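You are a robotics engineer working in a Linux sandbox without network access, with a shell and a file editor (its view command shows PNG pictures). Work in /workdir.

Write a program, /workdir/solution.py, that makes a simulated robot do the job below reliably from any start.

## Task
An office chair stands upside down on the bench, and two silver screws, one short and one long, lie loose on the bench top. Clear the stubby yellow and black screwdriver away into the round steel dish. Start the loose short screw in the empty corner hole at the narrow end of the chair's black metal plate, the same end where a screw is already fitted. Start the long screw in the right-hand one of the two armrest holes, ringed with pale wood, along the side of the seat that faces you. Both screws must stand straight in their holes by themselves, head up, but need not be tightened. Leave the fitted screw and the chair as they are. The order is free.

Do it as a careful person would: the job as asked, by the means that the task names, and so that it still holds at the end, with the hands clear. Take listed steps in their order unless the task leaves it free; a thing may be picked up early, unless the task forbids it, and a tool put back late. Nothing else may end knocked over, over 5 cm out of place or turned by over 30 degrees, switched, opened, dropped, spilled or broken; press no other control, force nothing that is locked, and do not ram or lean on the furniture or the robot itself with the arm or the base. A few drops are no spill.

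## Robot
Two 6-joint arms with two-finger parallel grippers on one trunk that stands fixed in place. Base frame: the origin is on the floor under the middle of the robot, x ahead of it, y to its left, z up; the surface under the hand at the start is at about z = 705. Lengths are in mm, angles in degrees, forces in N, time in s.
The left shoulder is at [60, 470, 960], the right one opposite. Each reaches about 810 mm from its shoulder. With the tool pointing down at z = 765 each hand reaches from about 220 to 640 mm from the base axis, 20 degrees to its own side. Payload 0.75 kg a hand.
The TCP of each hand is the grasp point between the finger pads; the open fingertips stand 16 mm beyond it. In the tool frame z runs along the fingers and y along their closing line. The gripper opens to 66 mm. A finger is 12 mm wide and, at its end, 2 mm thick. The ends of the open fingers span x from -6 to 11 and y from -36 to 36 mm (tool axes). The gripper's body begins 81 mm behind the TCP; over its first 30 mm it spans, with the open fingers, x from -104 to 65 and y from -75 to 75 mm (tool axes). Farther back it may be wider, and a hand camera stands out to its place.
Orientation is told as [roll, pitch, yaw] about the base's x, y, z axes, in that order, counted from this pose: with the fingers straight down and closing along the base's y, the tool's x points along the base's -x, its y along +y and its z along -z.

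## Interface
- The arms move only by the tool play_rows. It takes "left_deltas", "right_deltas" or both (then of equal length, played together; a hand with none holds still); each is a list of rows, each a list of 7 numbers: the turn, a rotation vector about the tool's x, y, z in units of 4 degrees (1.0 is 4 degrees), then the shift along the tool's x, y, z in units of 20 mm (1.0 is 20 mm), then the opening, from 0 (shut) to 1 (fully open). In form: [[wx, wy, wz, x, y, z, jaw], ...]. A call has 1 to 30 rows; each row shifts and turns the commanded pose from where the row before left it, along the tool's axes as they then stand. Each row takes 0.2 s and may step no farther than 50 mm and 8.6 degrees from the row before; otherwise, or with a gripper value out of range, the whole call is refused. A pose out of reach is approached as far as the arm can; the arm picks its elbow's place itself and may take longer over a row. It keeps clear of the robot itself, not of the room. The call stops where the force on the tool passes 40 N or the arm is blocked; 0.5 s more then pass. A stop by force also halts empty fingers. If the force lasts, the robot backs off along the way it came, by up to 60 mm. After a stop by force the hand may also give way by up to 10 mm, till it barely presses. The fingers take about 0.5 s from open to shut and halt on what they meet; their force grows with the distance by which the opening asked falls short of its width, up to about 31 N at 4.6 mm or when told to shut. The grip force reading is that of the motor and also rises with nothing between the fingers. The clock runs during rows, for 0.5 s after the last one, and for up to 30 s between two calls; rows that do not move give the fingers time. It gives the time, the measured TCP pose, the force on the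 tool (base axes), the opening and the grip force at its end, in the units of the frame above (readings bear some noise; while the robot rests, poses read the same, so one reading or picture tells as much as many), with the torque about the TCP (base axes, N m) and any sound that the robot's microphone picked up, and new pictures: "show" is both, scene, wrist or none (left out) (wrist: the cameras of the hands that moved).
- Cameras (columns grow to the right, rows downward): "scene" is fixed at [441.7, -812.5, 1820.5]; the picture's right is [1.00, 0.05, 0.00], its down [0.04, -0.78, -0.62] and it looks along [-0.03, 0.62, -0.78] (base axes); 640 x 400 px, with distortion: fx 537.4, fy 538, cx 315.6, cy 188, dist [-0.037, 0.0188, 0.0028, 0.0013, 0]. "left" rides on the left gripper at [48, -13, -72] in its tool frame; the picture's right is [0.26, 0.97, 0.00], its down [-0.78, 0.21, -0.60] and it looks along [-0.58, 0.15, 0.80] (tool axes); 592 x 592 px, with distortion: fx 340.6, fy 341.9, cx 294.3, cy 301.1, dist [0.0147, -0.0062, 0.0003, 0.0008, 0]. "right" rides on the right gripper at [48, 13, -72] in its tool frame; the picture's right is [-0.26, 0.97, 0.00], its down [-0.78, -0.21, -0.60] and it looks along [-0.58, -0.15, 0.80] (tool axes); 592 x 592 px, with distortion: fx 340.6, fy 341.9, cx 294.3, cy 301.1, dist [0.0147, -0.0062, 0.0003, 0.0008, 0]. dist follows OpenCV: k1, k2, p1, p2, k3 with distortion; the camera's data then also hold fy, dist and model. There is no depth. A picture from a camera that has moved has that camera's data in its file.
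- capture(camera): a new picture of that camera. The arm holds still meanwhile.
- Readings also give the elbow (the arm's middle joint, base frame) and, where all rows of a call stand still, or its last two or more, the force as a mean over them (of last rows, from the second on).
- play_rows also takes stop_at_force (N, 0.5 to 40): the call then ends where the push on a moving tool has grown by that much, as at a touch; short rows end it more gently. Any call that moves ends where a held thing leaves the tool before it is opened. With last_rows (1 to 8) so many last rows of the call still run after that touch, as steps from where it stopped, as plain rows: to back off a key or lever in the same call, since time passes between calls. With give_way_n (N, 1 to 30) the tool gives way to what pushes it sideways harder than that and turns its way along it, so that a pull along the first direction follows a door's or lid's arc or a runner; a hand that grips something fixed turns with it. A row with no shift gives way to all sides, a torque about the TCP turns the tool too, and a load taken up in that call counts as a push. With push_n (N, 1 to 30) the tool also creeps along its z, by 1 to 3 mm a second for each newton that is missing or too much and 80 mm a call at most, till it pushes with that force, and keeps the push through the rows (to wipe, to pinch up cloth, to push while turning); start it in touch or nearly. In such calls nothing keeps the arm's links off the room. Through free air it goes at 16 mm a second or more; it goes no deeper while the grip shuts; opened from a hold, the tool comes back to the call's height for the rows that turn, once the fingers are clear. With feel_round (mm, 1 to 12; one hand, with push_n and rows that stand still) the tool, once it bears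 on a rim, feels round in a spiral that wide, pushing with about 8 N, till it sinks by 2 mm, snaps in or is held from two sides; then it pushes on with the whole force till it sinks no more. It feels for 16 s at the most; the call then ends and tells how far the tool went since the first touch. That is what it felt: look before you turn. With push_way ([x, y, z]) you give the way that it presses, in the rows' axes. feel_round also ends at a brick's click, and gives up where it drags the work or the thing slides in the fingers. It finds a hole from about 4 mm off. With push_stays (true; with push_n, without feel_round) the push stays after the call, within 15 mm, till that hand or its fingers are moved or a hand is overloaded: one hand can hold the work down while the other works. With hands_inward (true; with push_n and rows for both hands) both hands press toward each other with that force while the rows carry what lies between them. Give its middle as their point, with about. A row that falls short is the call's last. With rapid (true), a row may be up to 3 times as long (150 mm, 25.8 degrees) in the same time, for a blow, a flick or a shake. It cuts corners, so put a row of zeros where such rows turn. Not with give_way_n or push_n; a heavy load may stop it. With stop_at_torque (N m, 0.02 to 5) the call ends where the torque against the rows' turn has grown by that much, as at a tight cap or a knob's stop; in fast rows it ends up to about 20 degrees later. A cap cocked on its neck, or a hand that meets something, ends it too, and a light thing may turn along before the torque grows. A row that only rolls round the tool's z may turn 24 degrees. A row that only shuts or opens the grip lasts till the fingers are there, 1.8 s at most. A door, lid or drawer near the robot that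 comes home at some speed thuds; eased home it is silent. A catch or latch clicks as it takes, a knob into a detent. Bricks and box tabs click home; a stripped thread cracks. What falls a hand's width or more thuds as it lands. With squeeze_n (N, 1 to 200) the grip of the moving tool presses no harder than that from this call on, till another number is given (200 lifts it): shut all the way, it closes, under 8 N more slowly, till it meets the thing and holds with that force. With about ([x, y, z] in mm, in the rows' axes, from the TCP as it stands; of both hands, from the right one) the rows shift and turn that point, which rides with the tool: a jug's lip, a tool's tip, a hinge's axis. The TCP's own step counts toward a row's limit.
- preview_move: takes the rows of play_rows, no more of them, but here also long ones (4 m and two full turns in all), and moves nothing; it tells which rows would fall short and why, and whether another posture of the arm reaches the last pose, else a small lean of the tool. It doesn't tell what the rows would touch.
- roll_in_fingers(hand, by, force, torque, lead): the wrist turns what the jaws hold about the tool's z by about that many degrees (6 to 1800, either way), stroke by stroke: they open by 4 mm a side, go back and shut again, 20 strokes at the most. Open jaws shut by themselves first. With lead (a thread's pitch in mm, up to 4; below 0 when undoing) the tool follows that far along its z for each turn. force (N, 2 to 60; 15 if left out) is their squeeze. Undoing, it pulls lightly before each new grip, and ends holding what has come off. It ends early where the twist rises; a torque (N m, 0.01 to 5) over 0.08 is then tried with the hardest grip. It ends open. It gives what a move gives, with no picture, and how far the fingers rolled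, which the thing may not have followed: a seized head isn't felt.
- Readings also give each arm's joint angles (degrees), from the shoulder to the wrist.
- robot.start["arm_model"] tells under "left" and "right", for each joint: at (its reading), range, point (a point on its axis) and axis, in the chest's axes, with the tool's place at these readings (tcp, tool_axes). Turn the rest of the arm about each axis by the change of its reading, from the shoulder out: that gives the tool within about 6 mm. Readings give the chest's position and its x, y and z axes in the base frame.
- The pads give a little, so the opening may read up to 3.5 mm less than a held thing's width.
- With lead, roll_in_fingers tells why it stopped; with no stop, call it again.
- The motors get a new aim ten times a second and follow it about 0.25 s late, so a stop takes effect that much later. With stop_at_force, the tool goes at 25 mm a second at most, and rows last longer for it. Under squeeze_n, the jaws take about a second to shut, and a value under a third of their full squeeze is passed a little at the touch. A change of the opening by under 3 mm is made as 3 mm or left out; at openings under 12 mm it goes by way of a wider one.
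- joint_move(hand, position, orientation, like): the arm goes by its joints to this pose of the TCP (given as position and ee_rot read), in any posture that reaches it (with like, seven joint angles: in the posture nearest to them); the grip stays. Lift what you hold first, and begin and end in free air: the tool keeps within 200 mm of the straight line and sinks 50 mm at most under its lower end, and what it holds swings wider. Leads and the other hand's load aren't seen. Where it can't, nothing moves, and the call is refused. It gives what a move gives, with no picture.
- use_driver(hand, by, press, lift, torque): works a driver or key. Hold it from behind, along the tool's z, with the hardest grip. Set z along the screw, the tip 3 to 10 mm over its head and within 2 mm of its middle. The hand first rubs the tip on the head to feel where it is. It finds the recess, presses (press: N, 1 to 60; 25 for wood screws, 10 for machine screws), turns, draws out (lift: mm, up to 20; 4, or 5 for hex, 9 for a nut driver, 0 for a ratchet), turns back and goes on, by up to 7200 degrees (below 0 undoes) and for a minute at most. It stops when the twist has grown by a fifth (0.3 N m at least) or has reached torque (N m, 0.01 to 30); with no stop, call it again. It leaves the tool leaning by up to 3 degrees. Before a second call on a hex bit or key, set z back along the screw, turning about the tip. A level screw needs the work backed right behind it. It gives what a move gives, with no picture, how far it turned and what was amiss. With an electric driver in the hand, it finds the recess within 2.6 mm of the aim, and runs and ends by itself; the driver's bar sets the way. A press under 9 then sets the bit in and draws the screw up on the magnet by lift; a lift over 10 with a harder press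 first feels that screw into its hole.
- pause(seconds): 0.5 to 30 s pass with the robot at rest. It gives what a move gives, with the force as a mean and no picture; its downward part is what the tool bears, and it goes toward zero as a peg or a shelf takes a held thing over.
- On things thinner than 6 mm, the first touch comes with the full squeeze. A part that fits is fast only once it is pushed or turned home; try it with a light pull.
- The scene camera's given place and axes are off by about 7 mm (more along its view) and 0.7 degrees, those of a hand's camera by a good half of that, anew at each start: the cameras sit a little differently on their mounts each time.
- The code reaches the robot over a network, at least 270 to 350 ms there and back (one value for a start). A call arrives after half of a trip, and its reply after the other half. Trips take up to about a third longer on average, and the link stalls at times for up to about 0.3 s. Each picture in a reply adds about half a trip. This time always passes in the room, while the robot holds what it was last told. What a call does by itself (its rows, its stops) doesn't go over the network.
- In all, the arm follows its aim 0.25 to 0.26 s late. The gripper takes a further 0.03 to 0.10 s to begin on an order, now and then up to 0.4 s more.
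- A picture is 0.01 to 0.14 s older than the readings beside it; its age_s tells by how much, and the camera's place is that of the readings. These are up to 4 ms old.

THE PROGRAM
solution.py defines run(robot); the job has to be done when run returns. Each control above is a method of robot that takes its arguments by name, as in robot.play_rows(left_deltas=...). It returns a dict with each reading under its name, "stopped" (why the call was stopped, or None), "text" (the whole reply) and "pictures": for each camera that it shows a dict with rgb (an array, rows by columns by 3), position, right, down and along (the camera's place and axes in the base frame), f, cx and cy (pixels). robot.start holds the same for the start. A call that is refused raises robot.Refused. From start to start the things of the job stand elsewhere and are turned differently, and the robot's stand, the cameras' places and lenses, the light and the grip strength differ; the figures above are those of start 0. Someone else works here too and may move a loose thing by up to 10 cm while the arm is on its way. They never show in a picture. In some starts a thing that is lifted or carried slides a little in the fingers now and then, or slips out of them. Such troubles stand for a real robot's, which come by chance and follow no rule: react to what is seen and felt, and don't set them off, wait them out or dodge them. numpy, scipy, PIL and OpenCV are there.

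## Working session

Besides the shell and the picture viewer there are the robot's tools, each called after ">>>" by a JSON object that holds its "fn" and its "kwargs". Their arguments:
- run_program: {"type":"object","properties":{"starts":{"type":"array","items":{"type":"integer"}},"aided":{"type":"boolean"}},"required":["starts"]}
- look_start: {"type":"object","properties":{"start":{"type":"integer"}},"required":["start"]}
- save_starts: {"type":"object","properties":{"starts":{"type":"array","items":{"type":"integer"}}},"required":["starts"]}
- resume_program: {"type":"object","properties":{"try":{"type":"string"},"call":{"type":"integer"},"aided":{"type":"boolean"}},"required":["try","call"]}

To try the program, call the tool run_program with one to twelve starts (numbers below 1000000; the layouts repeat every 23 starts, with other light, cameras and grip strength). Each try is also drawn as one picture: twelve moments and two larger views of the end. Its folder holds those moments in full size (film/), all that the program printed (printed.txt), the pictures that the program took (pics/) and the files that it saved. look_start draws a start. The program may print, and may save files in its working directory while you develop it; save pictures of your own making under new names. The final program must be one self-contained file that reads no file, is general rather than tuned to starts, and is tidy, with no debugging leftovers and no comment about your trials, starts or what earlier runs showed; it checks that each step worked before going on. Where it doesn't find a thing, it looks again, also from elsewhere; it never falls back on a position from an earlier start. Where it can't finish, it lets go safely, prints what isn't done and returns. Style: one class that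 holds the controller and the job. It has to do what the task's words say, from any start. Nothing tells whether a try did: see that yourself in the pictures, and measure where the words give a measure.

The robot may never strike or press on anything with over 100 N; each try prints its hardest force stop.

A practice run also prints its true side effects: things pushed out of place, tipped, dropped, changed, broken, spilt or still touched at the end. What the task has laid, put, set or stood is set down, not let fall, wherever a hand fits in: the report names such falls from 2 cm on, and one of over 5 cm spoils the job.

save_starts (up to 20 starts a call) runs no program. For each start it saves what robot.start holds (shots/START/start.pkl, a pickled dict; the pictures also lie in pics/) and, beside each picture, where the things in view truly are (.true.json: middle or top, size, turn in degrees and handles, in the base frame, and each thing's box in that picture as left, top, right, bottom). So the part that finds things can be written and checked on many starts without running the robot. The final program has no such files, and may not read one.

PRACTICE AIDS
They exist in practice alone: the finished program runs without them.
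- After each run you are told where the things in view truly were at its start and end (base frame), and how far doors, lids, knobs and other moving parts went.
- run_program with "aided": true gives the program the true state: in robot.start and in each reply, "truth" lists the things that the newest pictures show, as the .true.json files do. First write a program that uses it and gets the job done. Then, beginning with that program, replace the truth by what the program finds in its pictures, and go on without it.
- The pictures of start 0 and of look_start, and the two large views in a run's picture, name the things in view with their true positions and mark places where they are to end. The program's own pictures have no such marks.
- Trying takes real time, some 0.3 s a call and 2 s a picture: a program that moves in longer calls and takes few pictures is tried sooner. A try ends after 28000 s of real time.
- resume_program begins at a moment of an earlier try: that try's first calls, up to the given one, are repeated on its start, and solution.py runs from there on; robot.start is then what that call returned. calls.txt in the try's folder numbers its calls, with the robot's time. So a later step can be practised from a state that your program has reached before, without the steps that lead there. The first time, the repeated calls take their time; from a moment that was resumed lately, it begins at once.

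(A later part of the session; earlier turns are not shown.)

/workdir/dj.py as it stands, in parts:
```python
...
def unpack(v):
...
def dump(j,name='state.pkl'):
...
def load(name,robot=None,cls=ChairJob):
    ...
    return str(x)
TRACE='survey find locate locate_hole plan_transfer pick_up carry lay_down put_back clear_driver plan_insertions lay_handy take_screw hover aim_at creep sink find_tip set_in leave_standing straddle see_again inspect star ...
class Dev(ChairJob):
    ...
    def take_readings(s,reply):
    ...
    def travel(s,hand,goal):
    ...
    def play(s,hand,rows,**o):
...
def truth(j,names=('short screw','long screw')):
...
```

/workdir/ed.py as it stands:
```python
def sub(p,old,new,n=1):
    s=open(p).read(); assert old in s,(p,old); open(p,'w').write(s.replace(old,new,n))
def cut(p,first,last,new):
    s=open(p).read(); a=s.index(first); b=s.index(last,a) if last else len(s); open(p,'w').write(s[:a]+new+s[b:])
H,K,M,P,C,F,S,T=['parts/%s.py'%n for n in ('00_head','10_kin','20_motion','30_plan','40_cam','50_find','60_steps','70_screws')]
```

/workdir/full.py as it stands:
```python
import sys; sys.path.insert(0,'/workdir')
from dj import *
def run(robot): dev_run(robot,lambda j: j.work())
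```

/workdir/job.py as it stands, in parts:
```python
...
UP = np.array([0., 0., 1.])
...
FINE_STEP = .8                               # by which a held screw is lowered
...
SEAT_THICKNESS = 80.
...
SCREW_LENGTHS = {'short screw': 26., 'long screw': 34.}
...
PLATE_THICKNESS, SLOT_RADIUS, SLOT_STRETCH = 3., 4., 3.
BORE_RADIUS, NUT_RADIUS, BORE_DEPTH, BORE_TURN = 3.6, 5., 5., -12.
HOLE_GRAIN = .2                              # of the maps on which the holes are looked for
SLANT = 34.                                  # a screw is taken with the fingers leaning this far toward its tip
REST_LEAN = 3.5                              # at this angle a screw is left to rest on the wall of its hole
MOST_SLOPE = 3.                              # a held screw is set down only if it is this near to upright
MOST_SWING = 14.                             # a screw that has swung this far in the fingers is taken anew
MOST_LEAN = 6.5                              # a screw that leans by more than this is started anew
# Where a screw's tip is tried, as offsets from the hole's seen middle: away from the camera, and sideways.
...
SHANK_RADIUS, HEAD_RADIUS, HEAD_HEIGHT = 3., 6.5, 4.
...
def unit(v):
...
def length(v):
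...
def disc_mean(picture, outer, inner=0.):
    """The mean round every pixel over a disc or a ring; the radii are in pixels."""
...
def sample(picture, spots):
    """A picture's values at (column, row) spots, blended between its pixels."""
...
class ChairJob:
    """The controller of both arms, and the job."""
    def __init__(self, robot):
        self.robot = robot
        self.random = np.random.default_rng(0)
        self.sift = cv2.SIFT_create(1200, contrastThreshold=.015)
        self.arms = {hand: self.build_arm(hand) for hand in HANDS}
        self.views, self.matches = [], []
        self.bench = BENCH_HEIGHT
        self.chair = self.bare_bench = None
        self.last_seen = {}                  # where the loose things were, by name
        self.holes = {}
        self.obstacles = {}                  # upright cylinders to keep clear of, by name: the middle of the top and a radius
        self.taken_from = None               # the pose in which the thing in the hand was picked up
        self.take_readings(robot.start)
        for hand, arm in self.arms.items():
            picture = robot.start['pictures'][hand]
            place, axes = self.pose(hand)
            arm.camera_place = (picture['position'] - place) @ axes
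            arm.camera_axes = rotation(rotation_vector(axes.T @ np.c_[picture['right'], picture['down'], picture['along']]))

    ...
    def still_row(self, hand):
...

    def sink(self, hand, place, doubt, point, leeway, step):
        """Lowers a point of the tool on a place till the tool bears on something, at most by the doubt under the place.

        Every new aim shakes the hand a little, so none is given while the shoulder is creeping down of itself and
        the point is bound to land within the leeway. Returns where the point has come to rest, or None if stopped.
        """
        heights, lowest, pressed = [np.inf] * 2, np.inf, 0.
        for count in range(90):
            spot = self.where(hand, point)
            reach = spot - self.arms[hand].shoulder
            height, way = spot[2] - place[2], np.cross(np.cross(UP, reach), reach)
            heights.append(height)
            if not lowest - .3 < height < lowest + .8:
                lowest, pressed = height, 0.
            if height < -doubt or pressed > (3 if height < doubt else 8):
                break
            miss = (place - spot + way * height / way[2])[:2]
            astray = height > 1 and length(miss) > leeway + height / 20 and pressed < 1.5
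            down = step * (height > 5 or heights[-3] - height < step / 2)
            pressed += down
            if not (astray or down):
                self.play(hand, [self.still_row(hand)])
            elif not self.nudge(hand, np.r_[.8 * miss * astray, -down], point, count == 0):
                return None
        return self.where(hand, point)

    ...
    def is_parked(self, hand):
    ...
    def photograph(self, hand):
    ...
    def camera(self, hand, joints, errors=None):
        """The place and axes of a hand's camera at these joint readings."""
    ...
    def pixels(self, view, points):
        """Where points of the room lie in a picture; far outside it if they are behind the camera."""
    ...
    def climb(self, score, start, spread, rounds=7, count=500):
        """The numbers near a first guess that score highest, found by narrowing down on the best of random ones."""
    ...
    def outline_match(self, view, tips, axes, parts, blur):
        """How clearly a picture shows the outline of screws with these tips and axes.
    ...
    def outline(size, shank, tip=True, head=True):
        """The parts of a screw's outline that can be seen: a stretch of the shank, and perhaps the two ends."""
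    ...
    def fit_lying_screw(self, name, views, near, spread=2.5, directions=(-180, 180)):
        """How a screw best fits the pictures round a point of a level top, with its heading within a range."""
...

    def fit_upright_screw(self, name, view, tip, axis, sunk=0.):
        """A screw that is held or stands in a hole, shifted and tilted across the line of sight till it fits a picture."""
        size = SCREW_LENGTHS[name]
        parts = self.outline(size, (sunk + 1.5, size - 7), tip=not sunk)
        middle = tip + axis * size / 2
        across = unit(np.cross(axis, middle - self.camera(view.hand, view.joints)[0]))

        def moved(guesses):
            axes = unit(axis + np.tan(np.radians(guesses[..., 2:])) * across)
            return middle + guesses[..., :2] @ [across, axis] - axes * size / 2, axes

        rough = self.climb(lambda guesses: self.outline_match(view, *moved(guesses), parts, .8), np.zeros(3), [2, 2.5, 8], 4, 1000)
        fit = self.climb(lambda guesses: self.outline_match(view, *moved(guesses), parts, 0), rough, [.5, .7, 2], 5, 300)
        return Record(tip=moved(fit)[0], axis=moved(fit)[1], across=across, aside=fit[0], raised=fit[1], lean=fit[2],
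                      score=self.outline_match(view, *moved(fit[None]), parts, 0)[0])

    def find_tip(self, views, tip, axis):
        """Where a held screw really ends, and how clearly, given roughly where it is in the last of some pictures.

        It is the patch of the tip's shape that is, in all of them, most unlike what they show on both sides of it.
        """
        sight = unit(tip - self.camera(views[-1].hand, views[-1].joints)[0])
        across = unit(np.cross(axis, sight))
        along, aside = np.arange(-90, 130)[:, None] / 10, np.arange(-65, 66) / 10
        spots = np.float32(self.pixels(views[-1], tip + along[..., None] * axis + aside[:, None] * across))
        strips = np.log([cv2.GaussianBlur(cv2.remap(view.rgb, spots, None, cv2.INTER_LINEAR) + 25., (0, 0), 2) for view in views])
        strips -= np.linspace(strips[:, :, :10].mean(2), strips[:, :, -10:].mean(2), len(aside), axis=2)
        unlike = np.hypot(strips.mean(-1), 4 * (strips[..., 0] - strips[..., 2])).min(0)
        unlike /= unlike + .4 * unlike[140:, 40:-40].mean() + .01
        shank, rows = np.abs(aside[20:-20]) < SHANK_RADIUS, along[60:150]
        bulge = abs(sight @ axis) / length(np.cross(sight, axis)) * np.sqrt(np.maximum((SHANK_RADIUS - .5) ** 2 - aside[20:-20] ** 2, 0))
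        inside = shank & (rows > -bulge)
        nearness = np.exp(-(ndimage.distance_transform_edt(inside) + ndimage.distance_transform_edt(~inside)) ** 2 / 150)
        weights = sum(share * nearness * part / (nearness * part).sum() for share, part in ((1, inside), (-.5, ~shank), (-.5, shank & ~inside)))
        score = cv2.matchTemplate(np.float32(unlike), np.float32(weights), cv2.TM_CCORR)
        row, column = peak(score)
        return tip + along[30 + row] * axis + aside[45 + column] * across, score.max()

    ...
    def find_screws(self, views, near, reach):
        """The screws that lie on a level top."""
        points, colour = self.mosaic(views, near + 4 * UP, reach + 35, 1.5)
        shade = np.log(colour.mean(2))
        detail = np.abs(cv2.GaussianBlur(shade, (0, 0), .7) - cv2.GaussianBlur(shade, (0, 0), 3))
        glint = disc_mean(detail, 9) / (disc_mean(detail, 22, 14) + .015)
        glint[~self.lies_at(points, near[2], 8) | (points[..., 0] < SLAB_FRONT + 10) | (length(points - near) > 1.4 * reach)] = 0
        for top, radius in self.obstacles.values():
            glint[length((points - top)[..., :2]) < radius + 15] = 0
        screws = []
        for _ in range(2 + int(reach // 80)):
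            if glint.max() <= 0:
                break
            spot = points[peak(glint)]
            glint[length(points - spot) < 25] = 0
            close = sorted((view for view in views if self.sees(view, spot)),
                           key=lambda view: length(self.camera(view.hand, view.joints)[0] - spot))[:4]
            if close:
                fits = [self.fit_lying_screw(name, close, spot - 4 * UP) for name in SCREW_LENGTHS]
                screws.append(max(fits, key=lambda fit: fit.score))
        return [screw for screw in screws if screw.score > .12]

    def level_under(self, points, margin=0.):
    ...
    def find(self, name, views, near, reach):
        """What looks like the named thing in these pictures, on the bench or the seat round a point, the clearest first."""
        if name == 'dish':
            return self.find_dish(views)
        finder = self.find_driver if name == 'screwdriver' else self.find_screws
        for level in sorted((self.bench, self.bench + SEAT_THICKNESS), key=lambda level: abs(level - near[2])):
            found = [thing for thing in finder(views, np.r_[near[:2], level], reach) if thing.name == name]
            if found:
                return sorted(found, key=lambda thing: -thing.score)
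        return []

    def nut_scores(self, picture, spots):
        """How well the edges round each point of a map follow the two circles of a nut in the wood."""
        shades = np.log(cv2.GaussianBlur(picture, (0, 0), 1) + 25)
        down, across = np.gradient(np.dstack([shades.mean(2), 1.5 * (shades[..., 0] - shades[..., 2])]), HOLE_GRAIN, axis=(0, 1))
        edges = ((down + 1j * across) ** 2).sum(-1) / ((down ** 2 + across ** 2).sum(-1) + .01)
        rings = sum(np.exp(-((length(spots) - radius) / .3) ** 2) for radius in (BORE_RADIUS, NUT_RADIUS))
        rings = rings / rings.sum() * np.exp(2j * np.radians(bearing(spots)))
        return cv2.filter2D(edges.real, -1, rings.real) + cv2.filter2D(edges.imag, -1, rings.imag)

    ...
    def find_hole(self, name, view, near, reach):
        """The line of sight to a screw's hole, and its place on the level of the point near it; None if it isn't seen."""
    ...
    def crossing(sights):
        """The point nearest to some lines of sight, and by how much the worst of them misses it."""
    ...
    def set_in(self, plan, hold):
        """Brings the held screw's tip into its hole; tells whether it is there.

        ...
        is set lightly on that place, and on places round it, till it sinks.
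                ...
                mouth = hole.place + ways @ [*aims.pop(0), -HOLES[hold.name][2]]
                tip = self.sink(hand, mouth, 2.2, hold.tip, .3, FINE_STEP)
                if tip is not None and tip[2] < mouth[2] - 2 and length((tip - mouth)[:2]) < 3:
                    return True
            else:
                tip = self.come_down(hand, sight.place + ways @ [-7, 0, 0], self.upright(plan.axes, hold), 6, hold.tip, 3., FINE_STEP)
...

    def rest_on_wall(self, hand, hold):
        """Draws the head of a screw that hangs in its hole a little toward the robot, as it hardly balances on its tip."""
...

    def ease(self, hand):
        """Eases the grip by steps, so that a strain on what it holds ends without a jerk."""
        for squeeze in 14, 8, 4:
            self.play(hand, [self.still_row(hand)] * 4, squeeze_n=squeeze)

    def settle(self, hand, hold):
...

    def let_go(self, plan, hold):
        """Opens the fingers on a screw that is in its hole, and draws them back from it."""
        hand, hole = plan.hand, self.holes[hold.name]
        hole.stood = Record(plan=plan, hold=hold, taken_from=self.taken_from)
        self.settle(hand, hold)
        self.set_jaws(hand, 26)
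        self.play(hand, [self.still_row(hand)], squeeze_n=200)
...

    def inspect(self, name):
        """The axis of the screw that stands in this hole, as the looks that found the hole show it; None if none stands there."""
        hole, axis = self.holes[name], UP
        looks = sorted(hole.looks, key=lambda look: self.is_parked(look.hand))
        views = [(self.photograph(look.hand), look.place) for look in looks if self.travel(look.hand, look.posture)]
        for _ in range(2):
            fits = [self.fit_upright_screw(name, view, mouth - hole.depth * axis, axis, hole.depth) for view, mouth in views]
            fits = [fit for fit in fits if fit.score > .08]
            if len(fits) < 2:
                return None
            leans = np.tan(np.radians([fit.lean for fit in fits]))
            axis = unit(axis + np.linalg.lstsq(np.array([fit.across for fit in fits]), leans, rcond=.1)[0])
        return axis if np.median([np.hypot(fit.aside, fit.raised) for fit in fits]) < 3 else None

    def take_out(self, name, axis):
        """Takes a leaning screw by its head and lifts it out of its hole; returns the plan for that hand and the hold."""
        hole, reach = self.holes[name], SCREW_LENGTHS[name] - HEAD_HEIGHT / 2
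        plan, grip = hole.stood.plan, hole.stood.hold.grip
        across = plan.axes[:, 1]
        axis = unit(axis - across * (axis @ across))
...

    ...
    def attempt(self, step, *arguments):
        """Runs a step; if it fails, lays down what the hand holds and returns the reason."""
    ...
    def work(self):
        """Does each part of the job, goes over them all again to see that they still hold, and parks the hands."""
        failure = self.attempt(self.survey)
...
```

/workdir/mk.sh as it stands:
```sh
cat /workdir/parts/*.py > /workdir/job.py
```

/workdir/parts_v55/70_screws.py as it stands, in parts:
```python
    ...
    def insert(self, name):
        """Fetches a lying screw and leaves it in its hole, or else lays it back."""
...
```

View /workdir/m.png

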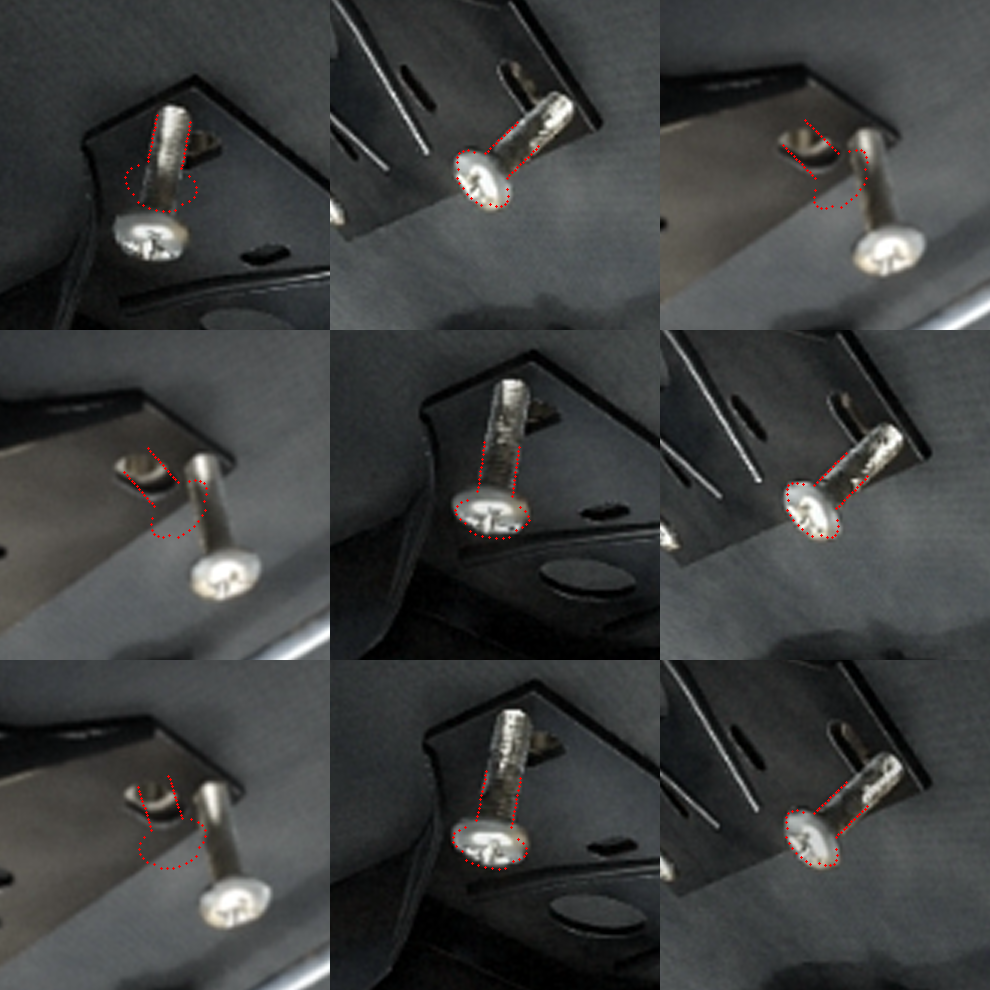

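```bash
cd /workdir; cat > t76.py <<'E'
from dj import *
G=pickle.load(open('insp.pkl','rb')); j=load('runs/059_start13/at_c145.pkl'); out=[]
for g in G:
    if g.truth['tilt']>23 or g.old=='None': continue
    j.arms=g.arms; vs=[unpack(Record(**v.__dict__)) for v in g.views]; hole=g.hole; size=SCREW_LENGTHS[g.name]
    looks=[min((l for l in hole.looks if l.hand==v.hand),key=lambda l:length(l.posture-v.joints-v.errors[:6])) for v in vs]
    axis=UP
    for _ in range(2):
        fits=[j.fit_upright_screw(g.name,v,l.place-hole.depth*axis,axis,hole.depth) for v,l in zip(vs,looks)]
        axis=unit(axis+np.linalg.lstsq(np.array([f.across for f in fits]),np.tan(np.radians([f.lean for f in fits])),rcond=.1)[0])
    S=[Record(eye=j.camera(v.hand,v.joints)[0]-l.place,way=unit(f.tip+f.axis*(size-2.5)-j.camera(v.hand,v.joints)[0])) for v,l,f in zip(vs,looks,fits)]
    out.append(Record(name=g.name,run=g.run,t=g.truth['tilt'],axis=axis,S=S,size=size,depth=hole.depth,heading=g.chair.heading))
pickle.dump(out,open('insp2.pkl','wb'))
E
python t76.py; cat > t77.py <<'E'
from dj import *
D=pickle.load(open('insp2.pkl','rb')); t=np.array([d.t for d in D]); long=np.array([d.size>30 for d in D])
def rep(n,v):
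    e=np.degrees(np.arctan(length(v)))-t; lo=t<12
    print(n,*['%s: mean %.1f sd %.1f min %.1f max %.1f |'%(k,e[m].mean(),e[m].std(),e[m].min(),e[m].max()) for k,m in (('long',lo&long),('short',lo&~long),('hi',~lo))])
A=np.array([d.axis[:2]/d.axis[2] for d in D]); rep('outline',A)
H=[];H2=[];Z=[]
for d in D:
    p,miss=ChairJob.crossing(d.S); arm=d.size-2.5-2.5
    H.append(p[:2]/arm); Z.append((p[2]-(d.size-2.5-d.depth),miss))
    h=d.size-2.5-d.depth
    M=np.array([np.eye(3)-np.outer(s.way,s.way) for s in d.S]); b=np.concatenate([m@(s.eye-h*UP) for m,s in zip(M,d.S)])
    H2.append(np.linalg.lstsq(M.reshape(-1,3)[:,:2],b)[0]/arm)
H,H2,Z=map(np.array,(H,H2,Z)); rep('head3d',H); rep('head2d',H2)
for w in .3,.5,.7: rep('mix3 %.1f'%w,w*A+(1-w)*H); rep('mix2 %.1f'%w,w*A+(1-w)*H2)
print(np.percentile(Z[long],[0,5,50,95,100],0).T,np.percentile(Z[~long],[0,5,50,95,100],0).T,(t<12).sum())
E
python t77.py
```

```text
outline long: mean 0.8 sd 1.9 min -2.5 max 5.5 | short: mean 0.0 sd 1.6 min -3.0 max 3.4 | hi: mean -1.9 sd 1.4 min -5.5 max 2.0 |
head3d long: mean 1.6 sd 1.1 min -0.7 max 3.7 | short: mean 1.8 sd 1.9 min -1.6 max 4.1 | hi: mean -0.9 sd 1.2 min -3.6 max 1.8 |
head2d long: mean 1.1 sd 0.9 min -0.7 max 2.7 | short: mean 1.4 sd 1.5 min -2.2 max 3.9 | hi: mean -1.4 sd 1.3 min -3.5 max 1.7 |
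mix3 0.3 long: mean 1.2 sd 1.2 min -0.5 max 4.0 | short: mean 1.1 sd 1.6 min -2.0 max 2.9 | hi: mean -1.3 sd 1.0 min -3.7 max 0.6 |
mix2 0.3 long: mean 0.9 sd 1.0 min -0.6 max 3.3 | short: mean 0.9 sd 1.4 min -1.9 max 2.8 | hi: mean -1.7 sd 1.0 min -3.7 max 0.6 |
mix3 0.5 long: mean 1.1 sd 1.3 min -1.2 max 4.3 | short: mean 0.7 sd 1.5 min -2.3 max 3.0 | hi: mean -1.5 sd 1.1 min -4.3 max 0.3 |
mix2 0.5 long: mean 0.8 sd 1.2 min -1.3 max 3.8 | short: mean 0.6 sd 1.3 min -1.9 max 2.9 | hi: mean -1.8 sd 1.0 min -4.3 max 0.3 |
mix3 0.7 long: mean 0.9 sd 1.5 min -1.8 max 4.5 | short: mean 0.4 sd 1.4 min -2.6 max 3.1 | hi: mean -1.7 sd 1.2 min -4.8 max 0.9 |
mix2 0.7 long: mean 0.8 sd 1.5 min -1.8 max 4.4 | short: mean 0.3 sd 1.4 min -2.4 max 3.1 | hi: mean -1.8 sd 1.1 min -4.8 max 0.9 |
[[-1.55 -1.43  0.1   1.45  1.77]
 [ 0.09  0.14  0.34  0.78  0.89]] [[-0.98 -0.82  0.11  0.82  1.42]
 [ 0.13  0.18  0.47  0.9   0.98]] 38
```

```bash
cd /workdir; cat > e2.py <<'E'
from ed import *
# release
cut(T,"    def rest_on_wall(self","    def let_go(self","")
sub(T,'''        """Opens the fingers on a screw that is in its hole, and draws them back from it."""''','''        """Lets go of a screw that is in its hole, easing the grip first so that any strain on it ends without a jerk."""''')
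sub(T,"""        self.settle(hand, hold)
""","""        for squeeze in 14, 8, 4:
            self.play(hand, [self.still_row(hand)] * 4, squeeze_n=squeeze)
""")
sub(H,"BORE_RADIUS, NUT_RADIUS, BORE_DEPTH, BORE_TURN = 3.6, 5., 5., -12.","BORE_RADIUS, NUT_RADIUS, BORE_DEPTH = 3.6, 5., 5.")
sub(H,"REST_LEAN = 3.5                              # at this angle a screw is left to rest on the wall of its hole\n","")
sub(H,"MOST_LEAN = 6.5 ","MOST_LEAN = 7.  ")
# inspection
cut(T,"    def inspect(self","    def take_out(self",'''    def inspect(self, name):
        """The axis of the screw that stands in this hole, or None; the looks that found the hole show where its head is."""
        hole, axis = self.holes[name], UP
        height = SCREW_LENGTHS[name] - HEAD_HEIGHT / 2 - hole.depth
        looks = sorted(hole.looks, key=lambda look: self.is_parked(look.hand))
        views = [(self.photograph(look.hand), look.place) for look in looks if self.travel(look.hand, look.posture)]
        for count in range(4):
            sights = [self.sight_head(name, view, mouth, axis) for view, mouth in views]
            sights = [sight for sight in sights if sight.score > .08]
            if len(sights) < 2:
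                return None
            heads = [sight.eye + sight.way * (height - sight.eye[2]) / sight.way[2] for sight in sights]
            axis = unit(np.mean(heads, axis=0) + (hole.depth - BORE_DEPTH / 2) * UP)
            head, miss = self.crossing(sights)
            if count and miss < 2 and abs(head[2] - height) < 3:
                return axis
        return None

''')
cut(F,"    def fit_upright_screw(self","    def find_tip(self",'''    def sight_head(self, name, view, mouth, axis):
        """The line of sight to the head of a screw that stands in a hole roughly along an axis; the eye is told from the hole."""
        size, depth = SCREW_LENGTHS[name], self.holes[name].depth
        parts = self.outline(size, (depth + 1.5, size - 7), tip=False)
        eye, middle = self.camera(view.hand, view.joints)[0], mouth + axis * (size / 2 - depth)
        across = unit(np.cross(axis, middle - eye))

        def moved(guesses):
            axes = unit(axis + np.tan(np.radians(guesses[..., 2:])) * across)
            return middle + guesses[..., :2] @ [across, axis] - axes * size / 2, axes

        rough = self.climb(lambda guesses: self.outline_match(view, *moved(guesses), parts, .8), np.zeros(3), [2, 2.5, 8], 4, 1000)
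        fit = self.climb(lambda guesses: self.outline_match(view, *moved(guesses), parts, 0), rough, [.5, .7, 2], 5, 300)
        tip, axis = moved(fit[None])
        return Record(eye=eye - mouth, way=unit(tip[0] + axis[0] * (size - HEAD_HEIGHT / 2) - eye),
                      score=self.outline_match(view, tip, axis, parts, 0)[0])

''')
# false screws
sub(F,"""        for top, radius in self.obstacles.values():
            glint[length((points - top)[..., :2]) < radius + 15] = 0
""","""        glint[ndimage.distance_transform_edt(disc_mean(colour[..., 0] - 2 * colour[..., 2], 2) < 0, 1.5) < 20] = 0
        for top, radius in self.obstacles.values():
            glint[length((points - top)[..., :2]) < radius + 15] = 0
""")
sub(F,"""                fits = [self.fit_lying_screw(name, close, spot - 4 * UP) for name in SCREW_LENGTHS]
                screws.append(max(fits, key=lambda fit: fit.score))
        return [screw for screw in screws if screw.score > .12]
""","""                best = max((self.fit_lying_screw(name, close, spot - 4 * UP) for name in SCREW_LENGTHS), key=lambda fit: fit.score)
                screws += [best] * int(best.score > .12 and self.is_silver(close, np.linspace(best.tip, best.grip, 12)))
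        return screws

    def is_silver(self, views, points):
        red, _, blue = np.mean([sample(np.float32(view.rgb[..., k]), self.pixels(view, points)) for view in views for k in range(3)],
                               axis=1).reshape(-1, 3).mean(0)
        return red > 75 and abs(np.log((red + 10) / (blue + 10))) < .2
""")
cut(F,"        for level in sorted((self.bench, self.bench + SEAT_THICKNESS)","    def nut_scores",'''        found = [thing for level in (self.bench, self.bench + SEAT_THICKNESS) for thing in finder(views, np.r_[near[:2], level], reach)]
        return sorted((thing for thing in found if thing.name == name), key=lambda thing: -thing.score / (1 + length(thing.place - near) / 200))

''')
# gauge and entry
sub(M,"def sink(self, hand, place, doubt, point, leeway, step):","def sink(self, hand, place, doubt, point, leeway, step, press=5.):")
sub(M,"pressed > (3 if height < doubt else 8)","pressed > (press if height < doubt else 8)")
sub(T,"""                tip = self.sink(hand, mouth, 2.2, hold.tip, .3, FINE_STEP)
                if tip is not None and tip[2] < mouth[2] - 2 and length((tip - mouth)[:2]) < 3:
                    return True
""","""                tip = self.sink(hand, mouth, 2.2, hold.tip, .3, FINE_STEP, 3.)
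                if tip is not None and tip[2] < mouth[2] - 2 and length((tip - mouth)[:2]) < 3:
                    if not self.find_hole(hold.name, self.photograph(hand), hole.place + ways @ [10, 0, 0], 5):
                        return True
                    aims.insert(0, None)
""")
sub(T,"""        for _ in range(2):
            failures = {undone: self.attempt(*part) for undone, part in parts.items()}
""","""        for _ in range(4):
            self.touched = False
            failures = {undone: self.attempt(*part) for undone, part in parts.items()}
            if not self.touched:
                break
""")
sub(T,"goes over them all again to see that they still hold","goes over them all till they are seen to hold with nothing touched")
sub(H,"        self.take_readings(robot.start)\n","        self.touched = False                 # whether a hand has come down on anything\n        self.take_readings(robot.start)\n")
sub(M,"        heights, lowest, pressed = [np.inf] * 2, np.inf, 0.\n","        heights, lowest, pressed, self.touched = [np.inf] * 2, np.inf, 0., True\n")
sub('dj.py',"find_hole fit_upright_screw set_jaws","find_hole sight_head set_jaws")
E
python e2.py; sh mk.sh; cat > t78.py <<'E'
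from dj import *
G=pickle.load(open('insp.pkl','rb')); j=load('runs/059_start13/at_c145.pkl'); out=[]
for g in G:
    j.arms=g.arms; vs=[unpack(Record(**v.__dict__)) for v in g.views]; hole=g.hole; j.holes={g.name:hole}
    def trav(h,post):
        j.cur=min((v for v in vs if v.hand==h),key=lambda v:length(post-v.joints-v.errors[:6])); return True
    j.travel=trav; j.photograph=lambda h:j.cur
    a=j.inspect(g.name)
    if a is None or g.truth['tilt']>23: print(g.run,g.name,g.truth['tilt'],g.truth['centre'],a)
    else: out.append((g.name=='long screw',g.truth['tilt'],np.degrees(np.arccos(a[2]))))
o=np.array(out)
for m in (o[:,0]==1)&(o[:,1]<12),(o[:,0]==0)&(o[:,1]<12),o[:,1]>=12:
    e=o[m,2]-o[m,1]; print(m.sum(),'%.1f %.1f %.1f %.1f'%(e.mean(),e.std(),e.min(),e.max()))
E
python t78.py | cut -c1-110
```

```text
046_start1 long screw 82 [474.0, -63.0, 789.0] None
046_start14 long screw 81 [393.0, -183.0, 789.0] None
046_start3 long screw 29 [506.0, -69.0, 797.0] [-0.4  -0.22  0.89]
046_start3 long screw 84 [521.0, -62.0, 790.0] None
046_start4 short screw 26 [644.0, 175.0, 793.0] [ 0.16 -0.37  0.92]
046_start4 long screw 0 [503.0, 36.0, 802.0] None
046_start4 short screw 87 [646.0, 186.0, 791.0] [-0.2   0.    0.98]
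046_start9 long screw 82 [447.0, -164.0, 789.0] None
055_start25 short screw 81 [316.0, 118.0, 710.0] None
055_start25 short screw 81 [440.0, -10.0, 710.0] None
055_start25 short screw 81 [440.0, -10.0, 710.0] None
055_start25 short screw 81 [440.0, -10.0, 710.0] None
055_start25 short screw 81 [440.0, -10.0, 710.0] None
055_start25 short screw 81 [440.0, -10.0, 710.0] None
055_start28 short screw 81 [297.0, 73.0, 710.0] None
055_start28 long screw 84 [325.0, 103.0, 710.0] None
055_start28 long screw 84 [323.0, 107.0, 710.0] None
055_start28 long screw 84 [323.0, 112.0, 710.0] None
055_start28 long screw 84 [318.0, 112.0, 710.0] None
055_start28 long screw 84 [311.0, 96.0, 710.0] None
055_start28 long screw 84 [308.0, 96.0, 710.0] None
055_start28 long screw 84 [303.0, 100.0, 710.0] None
055_start28 long screw 82 [397.0, -187.0, 789.0] None
055_start28 short screw 81 [292.0, 75.0, 710.0] None
055_start28 long screw 82 [397.0, -187.0, 789.0] None
055_start32 short screw 81 [324.0, 72.0, 710.0] None
055_start32 long screw 84 [322.0, -103.0, 710.0] None
055_start32 short screw 81 [329.0, 70.0, 710.0] None
055_start32 short screw 81 [327.0, 72.0, 710.0] None
055_start32 short screw 81 [253.0, 70.0, 710.0] None
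055_start32 short screw 81 [253.0, 70.0, 710.0] None
055_start32 short screw 81 [253.0, 70.0, 710.0] None
055_start32 short screw 81 [253.0, 70.0, 710.0] None
055_start32 short screw 81 [253.0, 70.0, 710.0] None
055_start32 short screw 81 [253.0, 70.0, 710.0] None
055_start32 short screw 81 [253.0, 70.0, 710.0] None
055_start32 short screw 81 [253.0, 70.0, 710.0] None
055_start32 short screw 81 [253.0, 70.0, 710.0] None
059_start13 short screw 0 [582.0, -15.0, 801.0] None
059_start13 short screw 0 [582.0, -15.0, 801.0] None
059_start13 short screw 0 [582.0, -15.0, 801.0] None
22 1.3 1.3 -1.5 3.9
17 2.1 2.7 -1.9 11.6
40 -1.7 1.8 -4.6 2.9
```

```bash
cd /workdir; cat > t78.py <<'E'
from dj import *
G=pickle.load(open('insp.pkl','rb')); j=load('runs/059_start13/at_c145.pkl'); out=[]; E={}
for g in G:
    j.arms=g.arms; vs=[unpack(Record(**v.__dict__)) for v in g.views]; hole=g.hole; j.holes={g.name:hole}; j.chair=g.chair
    def trav(h,post):
        j.cur=min((v for v in vs if v.hand==h),key=lambda v:length(post-v.joints-v.errors[:6])); return True
    j.travel=trav; j.photograph=lambda h:j.cur
    n=0
    for l in hole.looks: trav(l.hand,l.posture); n+=bool(j.find_hole(g.name,j.cur,l.place,3))
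    inn=g.truth['tilt']<30 and g.truth['centre'][2]<799
    E.setdefault((g.name,inn),[]).append(n)
    if not inn: continue
    log=[]; sh=ChairJob.sight_head
    def spy(*a): r=sh(j,*a); log.append(round(r.score,2)); return r
    j.sight_head=spy
    for k in range(2):
        log.clear(); a=j.inspect(g.name)
        e=None if a is None else np.degrees(np.arccos(a[2]))-g.truth['tilt']
        if e is None or abs(e)>4: print(g.run,g.name,g.truth['tilt'],a,e,log)
for k,v in E.items(): print(k,np.bincount(v))
E
python t78.py | cut -c1-200
```

```text
046_start1 long screw 20 [0.2  0.18 0.96] -4.051360894660766 [np.float32(0.27), np.float32(0.24), np.float32(0.16), np.float32(0.27), np.float32(0.29), np.float32(0.2)]
046_start1 long screw 20 [0.2  0.18 0.96] -4.051337210700238 [np.float32(0.27), np.float32(0.24), np.float32(0.16), np.float32(0.27), np.float32(0.29), np.float32(0.2)]
046_start1 long screw 20 [0.2  0.18 0.96] -4.634494960370985 [np.float32(0.29), np.float32(0.23), np.float32(0.15), np.float32(0.29), np.float32(0.27), np.float32(0.19)]
046_start1 long screw 20 [0.2  0.18 0.96] -4.631198566244505 [np.float32(0.29), np.float32(0.23), np.float32(0.15), np.float32(0.29), np.float32(0.27), np.float32(0.19)]
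046_start1 long screw 20 [0.21 0.16 0.96] -4.579550156544453 [np.float32(0.26), np.float32(0.23), np.float32(0.15), np.float32(0.26), np.float32(0.27), np.float32(0.2)]
046_start1 long screw 20 [0.21 0.16 0.96] -4.581015711778255 [np.float32(0.26), np.float32(0.23), np.float32(0.15), np.float32(0.26), np.float32(0.27), np.float32(0.2)]
046_start3 short screw 5 [ 0.3  -0.1   0.95] 13.230213822567496 [np.float32(0.21), np.float32(0.36), np.float32(0.24), np.float32(0.19), np.float32(0.33), np.float32(0.22)]
046_start3 short screw 5 [ 0.26 -0.12  0.96] 11.621131613556276 [np.float32(0.21), np.float32(0.36), np.float32(0.15), np.float32(0.21), np.float32(0.37), np.float32(0.24)]
059_start6 long screw 19 [0.18 0.18 0.97] -4.309244848344559 [np.float32(0.24), np.float32(0.2), np.float32(0.15), np.float32(0.24), np.float32(0.23), np.float32(0.19)]
059_start6 long screw 19 [0.18 0.18 0.97] -4.306382674230774 [np.float32(0.24), np.float32(0.2), np.float32(0.15), np.float32(0.24), np.float32(0.23), np.float32(0.19)]
('short screw', True) [34  8]
('long screw', True) [ 4 25  9  1]
('long screw', False) [4 1 1 9]
('short screw', False) [ 1  3  0 20]
```

```bash
cd /workdir; cat > e2.py <<'E'
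from ed import *
sub(T,"""                    if not self.find_hole(hold.name, self.photograph(hand), hole.place + ways @ [10, 0, 0], 5):
                        return True
                    aims.insert(0, None)
""","""                    return True
""")
E
python e2.py; sh mk.sh; cat > t79.py <<'E'
from dj import *
import glob
free=[];stall=[]
for f in sorted(glob.glob('runs/055*/state.pkl')+glob.glob('runs/059*/state.pkl')):
    S=pickle.load(open(f,'rb'))['steps']; seqs=[]; last=-9
    for c,h,o,(p,R),tip,lead in S:
        if c!=last+1 or (o is not None and o[2]>0): seqs.append([])
        if o is None or o[2]<=0: seqs[-1].append((0 if o is None else -o[2],tip[2],None if lead is None else lead[1]))
        last=c
    for q in seqs:
        if len(q)<8 or max(x[0] for x in q)>1: continue
        lowest,pressed=np.inf,0; end=q[-1][1]; moved=False
        for d,z,l in q:
            pressed+=d
            if not lowest-.3<z<lowest+.8:
                if z<q[0][1]-1.5 and lowest-end>1.5 and lowest<q[0][1]-1: free.append((pressed,ll))
                lowest,pressed=z,0
            if l is not None: ll=l
        if pressed>=3: stall.append((pressed,ll))
free,stall=np.array(free),np.array(stall)
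print(len(free),np.unique(np.round(free[:,0],1),return_counts=True),np.percentile(free[:,1],[5,50,95,99,100]))
print(len(stall),np.percentile(stall[:,1],[0,5,25,50,75,95,100]))
E
python t79.py
```

```text
1069 (array([0. , 0.8, 1.6, 2.4, 3.2, 4. ]), array([364, 496, 145,  48,  15,   1])) [0.17 0.45 0.73 0.86 1.66]
98 [0.29 0.42 0.55 0.66 0.77 1.1  1.54]
```

```bash
cd /workdir; cp full.py solution.py; python -c "import job"
```

```text
(no output)
```

>>> {"fn": "run_program", "kwargs": {"starts": [1,13,5,17], "aided": true}}

```text
start 1: the program ran to its end; ended at 8113 s after 5419 calls; force stops 4, the hardest at 44 N; side effects: none; picture: runs/060_start1/film.png
truly, at the start (base frame, mm): stubby screwdriver middle [465.0, -56.0, 801.0], turned -17.0 degrees; screw dish middle [264.0, -156.0, 718.0], turned -110.0 degrees; short screw middle [314.0, 169.0, 710.0], turned 0.0 degrees; near left plate hole top [591.0, 80.0, 780.0], turned -102.0 degrees; long screw middle [285.0, 86.0, 710.0], turned -90.0 degrees; near right armrest hole top [460.0, -65.0, 780.0], turned -102.0 degrees; castor middle [349.0, -2.0, 1167.0], turned -102.0 degrees; castor socket middle [518.0, -296.0, 1135.0], turned to 0.0 degrees (shut 0.0, open 360.0); gas lift middle [650.0, -27.0, 1061.0], slid to -0.0 (shut -100.0, open 0.0); five-star base middle [650.0, -27.0, 1120.0], turned to -0.0 degrees (shut 0.0, open 360.0); tension knob middle [650.0, -101.0, 852.0], turned to 360.0 degrees (shut 0.0, open 1440.0)
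truly, at the end (base frame, mm): stubby screwdriver middle [248.0, -157.0, 726.0], turned -148.0 degrees; screw dish middle [264.0, -156.0, 718.0], turned -110.0 degrees; short screw middle [538.0, 80.0, 790.0], turned -35.0 degrees; near left plate hole top [592.0, 80.0, 780.0], turned -102.0 degrees; long screw middle [460.0, -64.0, 797.0], turned -156.0 degrees; near right armrest hole top [460.0, -65.0, 780.0], turned -102.0 degrees; castor middle [350.0, -2.0, 1166.0], turned -102.0 degrees; castor socket middle [518.0, -297.0, 1134.0], turned to -0.0 degrees (shut 0.0, open 360.0)
truly, parts that move: castor socket turns from 0 (shut) to 360 (open) degrees: 0 at the start, 0 to 0 on the way, -0 at the end; gas lift slides from -100 (shut) to 0 (open) mm: -0 at the start, -1.3 to -0 on the way, -1.3 at the end; five-star base turns from 0 (shut) to 360 (open) degrees: -0 at the start, -0 to -0 on the way, 0 at the end; tension knob turns from 0 (shut) to 1440 (open) degrees: 360 at the start, 360 to 360 on the way, 360 at the end; tilt housing turns from 0 (shut) to 12 (open) degrees: -0 at the start, -0 to -0 on the way, -0 at the end; height lever turns from 0 (shut) to 12 (open) degrees: -0 at the start, -0 to -0 on the way, -0 at the end
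9092 s

start 13: the program ran to its end; ended at 916 s after 485 calls; force stops 0; side effects: none; picture: runs/060_start13/film.png
truly, at the start (base frame, mm): stubby screwdriver middle [465.0, -156.0, 801.0], turned -17.0 degrees; screw dish middle [256.0, -169.0, 718.0], turned 76.0 degrees; short screw middle [314.0, 69.0, 710.0], turned 0.0 degrees; near left plate hole top [591.0, -20.0, 780.0], turned -102.0 degrees; long screw middle [285.0, -14.0, 710.0], turned -90.0 degrees; near right armrest hole top [460.0, -165.0, 780.0], turned -102.0 degrees; castor middle [349.0, -102.0, 1167.0], turned -102.0 degrees; castor socket middle [518.0, -396.0, 1135.0], turned to 0.0 degrees (shut 0.0, open 360.0); gas lift middle [650.0, -127.0, 1061.0], slid to -0.0 (shut -100.0, open 0.0); five-star base middle [650.0, -127.0, 1120.0], turned to -0.0 degrees (shut 0.0, open 360.0); castor middle [595.0, 151.0, 1167.0], turned -102.0 degrees; tension knob middle [650.0, -201.0, 852.0], turned to 360.0 degrees (shut 0.0, open 1440.0); tilt housing middle [650.0, -134.0, 840.0], turned to -0.0 degrees (shut 0.0, open 12.0); red screwdriver middle [644.0, 43.0, 800.0], turned 174.0 degrees; tilt mechanism middle [650.0, -121.0, 803.0], turned -90.0 degrees; chair seat middle [668.0, -113.0, 745.0], turned -102.0 degrees
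truly, at the end (base frame, mm): stubby screwdriver middle [248.0, -168.0, 726.0], turned -146.0 degrees; screw dish middle [256.0, -169.0, 718.0], turned 76.0 degrees; short screw middle [591.0, -19.0, 793.0], turned 122.0 degrees; near left plate hole top [591.0, -20.0, 780.0], turned -102.0 degrees; castor middle [349.0, -102.0, 1167.0], turned -102.0 degrees; castor socket middle [518.0, -396.0, 1135.0], turned to -0.0 degrees (shut 0.0, open 360.0)
truly, parts that move: castor socket turns from 0 (shut) to 360 (open) degrees: 0 at the start, 0 to 0 on the way, -0 at the end; gas lift slides from -100 (shut) to 0 (open) mm: -0 at the start, -0.1 to -0 on the way, -0.1 at the end; five-star base turns from 0 (shut) to 360 (open) degrees: -0 at the start, -0 to -0 on the way, -0 at the end; tension knob turns from 0 (shut) to 1440 (open) degrees: 360 at the start, 360 to 360 on the way, 360 at the end; tilt housing turns from 0 (shut) to 12 (open) degrees: -0 at the start, -0 to -0 on the way, -0 at the end; height lever turns from 0 (shut) to 12 (open) degrees: -0 at the start, -0 to -0 on the way, -0 at the end
928 s

start 5: the program ran to its end; ended at 5724 s after 3827 calls; force stops 0; side effects: none; picture: runs/060_start5/film.png
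truly, at the start (base frame, mm): stubby screwdriver middle [396.0, -191.0, 801.0], turned -62.0 degrees; screw dish middle [223.0, -42.0, 718.0], turned 61.0 degrees; short screw middle [447.0, 74.0, 710.0], turned -45.0 degrees; near left plate hole top [581.0, -184.0, 780.0], turned -147.0 degrees; long screw middle [368.0, 37.0, 710.0], turned -135.0 degrees; near right armrest hole top [385.0, -194.0, 780.0], turned -147.0 degrees; castor middle [352.0, -71.0, 1167.0], turned -147.0 degrees; gas lift middle [547.0, -302.0, 1061.0], slid to -0.0 (shut -100.0, open 0.0); five-star base middle [547.0, -302.0, 1120.0], turned to -0.0 degrees (shut 0.0, open 360.0); tension knob middle [494.0, -354.0, 852.0], turned to 360.0 degrees (shut 0.0, open 1440.0); tilt housing middle [542.0, -307.0, 840.0], turned to -0.0 degrees (shut 0.0, open 12.0); tilt mechanism middle [551.0, -297.0, 803.0], turned -135.0 degrees; height lever middle [633.0, -353.0, 845.0], turned to -0.0 degrees (shut 0.0, open 12.0); chair seat middle [569.0, -305.0, 745.0], turned -147.0 degrees; castor socket middle [719.0, -57.0, 1135.0], turned to -0.0 degrees (shut 0.0, open 360.0); castor middle [704.0, -66.0, 1167.0], turned -147.0 degrees
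truly, at the end (base frame, mm): stubby screwdriver middle [218.0, -45.0, 726.0], turned -46.0 degrees; screw dish middle [223.0, -42.0, 718.0], turned 61.0 degrees; short screw middle [573.0, -199.0, 793.0], turned 146.0 degrees; near left plate hole top [581.0, -184.0, 780.0], turned -147.0 degrees; long screw middle [386.0, -195.0, 797.0], turned 61.0 degrees; near right armrest hole top [386.0, -194.0, 780.0], turned -147.0 degrees; castor middle [352.0, -71.0, 1166.0], turned -147.0 degrees; tension knob middle [494.0, -354.0, 852.0], turned to 360.0 degrees (shut 0.0, open 1440.0); gas lift middle [547.0, -302.0, 1060.0], slid to -0.8 (shut -100.0, open 0.0); five-star base middle [547.0, -302.0, 1120.0], turned to -0.0 degrees (shut 0.0, open 360.0); lint roller middle [116.0, -641.0, 731.0], turned -131.0 degrees
truly, parts that move: gas lift slides from -100 (shut) to 0 (open) mm: -0 at the start, -0.8 to -0 on the way, -0.8 at the end; five-star base turns from 0 (shut) to 360 (open) degrees: -0 at the start, -0 to -0 on the way, -0 at the end; tension knob turns from 0 (shut) to 1440 (open) degrees: 360 at the start, 360 to 360 on the way, 360 at the end; tilt housing turns from 0 (shut) to 12 (open) degrees: -0 at the start, -0 to -0 on the way, -0 at the end; height lever turns from 0 (shut) to 12 (open) degrees: -0 at the start, -0 to -0 on the way, -0 at the end; castor socket turns from 0 (shut) to 360 (open) degrees: -0 at the start, -0 to -0 on the way, 0 at the end
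6524 s

start 17: the program ran to its end; ended at 3086 s after 1849 calls; force stops 0; side effects: none; picture: runs/060_start17/film.png
truly, at the start (base frame, mm): stubby screwdriver middle [515.0, 44.0, 801.0], turned -17.0 degrees; screw dish middle [291.0, 39.0, 718.0], turned -114.0 degrees; short screw middle [364.0, 269.0, 710.0], turned 0.0 degrees; near left plate hole top [641.0, 180.0, 780.0], turned -102.0 degrees; long screw middle [335.0, 186.0, 710.0], turned -90.0 degrees; near right armrest hole top [510.0, 35.0, 780.0], turned -102.0 degrees; castor middle [399.0, 98.0, 1167.0], turned -102.0 degrees; castor socket middle [568.0, -196.0, 1135.0], turned to 0.0 degrees (shut 0.0, open 360.0); castor middle [645.0, 351.0, 1167.0], turned -102.0 degrees; gas lift middle [700.0, 73.0, 1061.0], slid to -0.0 (shut -100.0, open 0.0); five-star base middle [700.0, 73.0, 1120.0], turned to -0.0 degrees (shut 0.0, open 360.0); tension knob middle [700.0, -1.0, 852.0], turned to 360.0 degrees (shut 0.0, open 1440.0); tilt housing middle [700.0, 66.0, 840.0], turned to -0.0 degrees (shut 0.0, open 12.0); tilt mechanism middle [700.0, 79.0, 803.0], turned -90.0 degrees
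truly, at the end (base frame, mm): stubby screwdriver middle [281.0, 35.0, 726.0], turned 142.0 degrees; screw dish middle [291.0, 39.0, 718.0], turned -114.0 degrees; short screw middle [640.0, 181.0, 793.0], turned 164.0 degrees; near left plate hole top [641.0, 180.0, 780.0], turned -102.0 degrees; long screw middle [509.0, 36.0, 797.0], turned -179.0 degrees; near right armrest hole top [510.0, 35.0, 780.0], turned -102.0 degrees; castor middle [399.0, 98.0, 1166.0], turned -102.0 degrees
truly, parts that move: castor socket turns from 0 (shut) to 360 (open) degrees: 0 at the start, 0 to 0 on the way, 0 at the end; gas lift slides from -100 (shut) to 0 (open) mm: -0 at the start, -0.4 to -0 on the way, -0.4 at the end; five-star base turns from 0 (shut) to 360 (open) degrees: -0 at the start, -0 to -0 on the way, -0 at the end; tension knob turns from 0 (shut) to 1440 (open) degrees: 360 at the start, 360 to 360 on the way, 360 at the end; tilt housing turns from 0 (shut) to 12 (open) degrees: -0 at the start, -0 to -0 on the way, -0 at the end; height lever turns from 0 (shut) to 12 (open) degrees: -0 at the start, -0 to -0 on the way, -0 at the end
3393 s
```

```bash
cd /workdir; cat > ov.sh <<'E'
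# compact overview: one token per event
python3 - $1 ${2:-0} ${3:-99999} <<'P'
import sys,re
out='';lo,hi=int(sys.argv[2]),int(sys.argv[3]);call=0;n=0
for l in open(sys.argv[1]+'/log.txt'):
    m=re.search(r'@(\d+)',l); call=int(m.group(1)) if m else call; l=l.strip()
    if not lo<=call<=hi: continue
    if l.startswith('>start_screw'): out+='\n[%s @%d]'%(l.split()[1],call)
    elif l.startswith('>clear_driver'): out+='\n[driver @%d]'%call
    elif l.startswith('>lay_handy'): out+=' handy'
    elif l.startswith('pick_up ='): out+=' pickNONE@%d'%call if '= None' in l else ' pick'
    elif l.startswith('carry = False'): out+=' carryFALSE@%d'%call
    elif l.startswith('>set_in'): n=0; c0=call
    elif l.startswith('sink['): n+=1
    elif l.startswith('set_in ='): out+=' %s(%d)@%d-%d'%('IN' if 'True' in l else 'MISS',n,c0,call)
    elif l.startswith('put_back'): out+=' back'
    elif l.startswith('>take_out'): out+=' out'
    elif l.startswith('inspect ='):
        m=re.search(r'\[(.*?),(.*?),',l); out+=' see%s'%('%.0f'%(57.3*(float(m.group(1))**2+float(m.group(2))**2)**.5) if m else 'NONE')
    elif l.startswith('TRUTH'):
        m=re.search(r'\(\[(.*?)\], (\d+)',l); out+='/t%s'%(m.group(2) if int(m.group(2))<23 and float(m.group(1).split(',')[2])<798 else m.group(2)+'['+m.group(1).replace('.0','').replace(' ','')+']') if m else ''
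    elif l.startswith('!!'): out+=' %s@%d'%(l[:22],call)
    elif l.startswith('ATTEMPT') and not l.endswith('None'): out+=' FAIL:'+l.split(')',1)[1]
    elif l.startswith('The ') or 'Error' in l: out+='\n'+l
print(out)
P
E
for r in 13 17 5 1; do echo == $r; sh ov.sh runs/060_start$r; done
```

```text
== 13

[driver @35] pick
[short @109] pick IN(2)@158-226 see6
[long @241] handy pick pick IN(2)@374-452 see7
[driver @466]
[short @470] see6
[long @477] see6
The job is done.
== 17

[driver @35] pickNONE@46 pickNONE@57 pick back pick
[short @209] pick IN(2)@255-332 see4
[long @346] handy pick pick MISS(0)@464-471 back pick MISS(0)@548-562 back pick IN(2)@630-703 see10 out IN(2)@743-822 see9 out IN(3)@862-981 see11 out IN(9)@1015-1290 see10 out IN(2)@1333-1407 see15 out IN(3)@1446-1562 see15 out IN(2)@1601-1687 see15 out IN(2)@1729-1813 see3
[driver @1828]
[short @1832] see4
[long @1840] see3
The job is done.
== 5

[driver @37] pick
[short @111] handy pick pick IN(2)@270-345 see12 out IN(6)@379-568 see11 out IN(2)@605-677 see13 out IN(2)@718-773 see12 out IN(2)@798-853 see17 out IN(3)@888-1000 see16 out see13 out !!STOP stopped in row @1052 see14 out !!STOP stopped in row @1087 MISS(0)@1087-1096 seeNONE handy FAIL: no hand can move the short screw
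[long @1108] handy pick pick MISS(2)@1238-1381 back pick IN(2)@1440-1530 see10 out !!STOP stopped in row @1569 see14 out IN(2)@1608-1688 see13 out IN(11)@1726-2155 see11 out IN(10)@2196-2532 see12 out IN(10)@2576-2955 see12 out see13 out IN(2)@3035-3124 see12 out IN(2)@3162-3234 see12 out !!STOP stopped in row @3583 MISS(9)@3280-3598 seeNONE handy pick pick IN(2)@3720-3794 FAIL: it would not stand straight in its hole
[driver @3802]
[short @3807] seeNONE handy FAIL: no hand can move the short screw
[long @3819] see5
The short screw is not started: no hand can move the short screw.
== 1

[driver @35] pick
[short @115] pick IN(6)@160-370 see10 out see14 out IN(3)@454-565 see16 out IN(2)@616-702 see8 out IN(2)@750-829 see16 out IN(11)@872-1252 see8 out IN(3)@1296-1417 see9 out IN(2)@1453-1509 see9 out !!STOP stopped in row @1553 see17 out IN(2)@1591-1671 see9 out IN(8)@1718-1978 see12 out IN(3)@2014-2131 FAIL: it would not stand straight in its hole
[long @2139] handy pick pick IN(3)@2251-2359 see11 out !!STOP stopped in row @2392 see17 out IN(2)@2433-2518 see9 out IN(8)@2557-2807 see13 out IN(3)@2852-2941 see12 out see4
[driver @2983]
[short @2987] see12 out IN(2)@3018-3101 see8 out see17 out IN(3)@3190-3292 see10 out see15 out IN(8)@3369-3659 see10 out IN(8)@3700-4013 see8 out !!STOP stopped in row @4054 see10 out !!STOP stopped in row @4095 see12 out !!STOP stopped in row @4124 see16 out !!STOP stopped in row @4155 see19 out see25 out !!STOP stopped in row @4238 IN(2)@4241-4320 !!STOP stopped in row @4320 FAIL: it would not stand straight in its hole
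[long @4328] see3
[driver @4335]
[short @4339] see18 out IN(2)@4368-4445 see9 out see16 out IN(9)@4529-4846 see11 out see16 out IN(3)@4923-5043 see17 out !!STOP stopped in row @5199 MISS(4)@5090-5242 seeNONE handy FAIL: no hand can move the short screw
[long @5259] see3
[driver @5266]
[short @5270] seeNONE pickNONE@5331 seeNONE handy pickNONE@5404 handy FAIL: no hand can move the short screw
[long @5411] see3
The short screw is not started: no hand can move the short screw.
```

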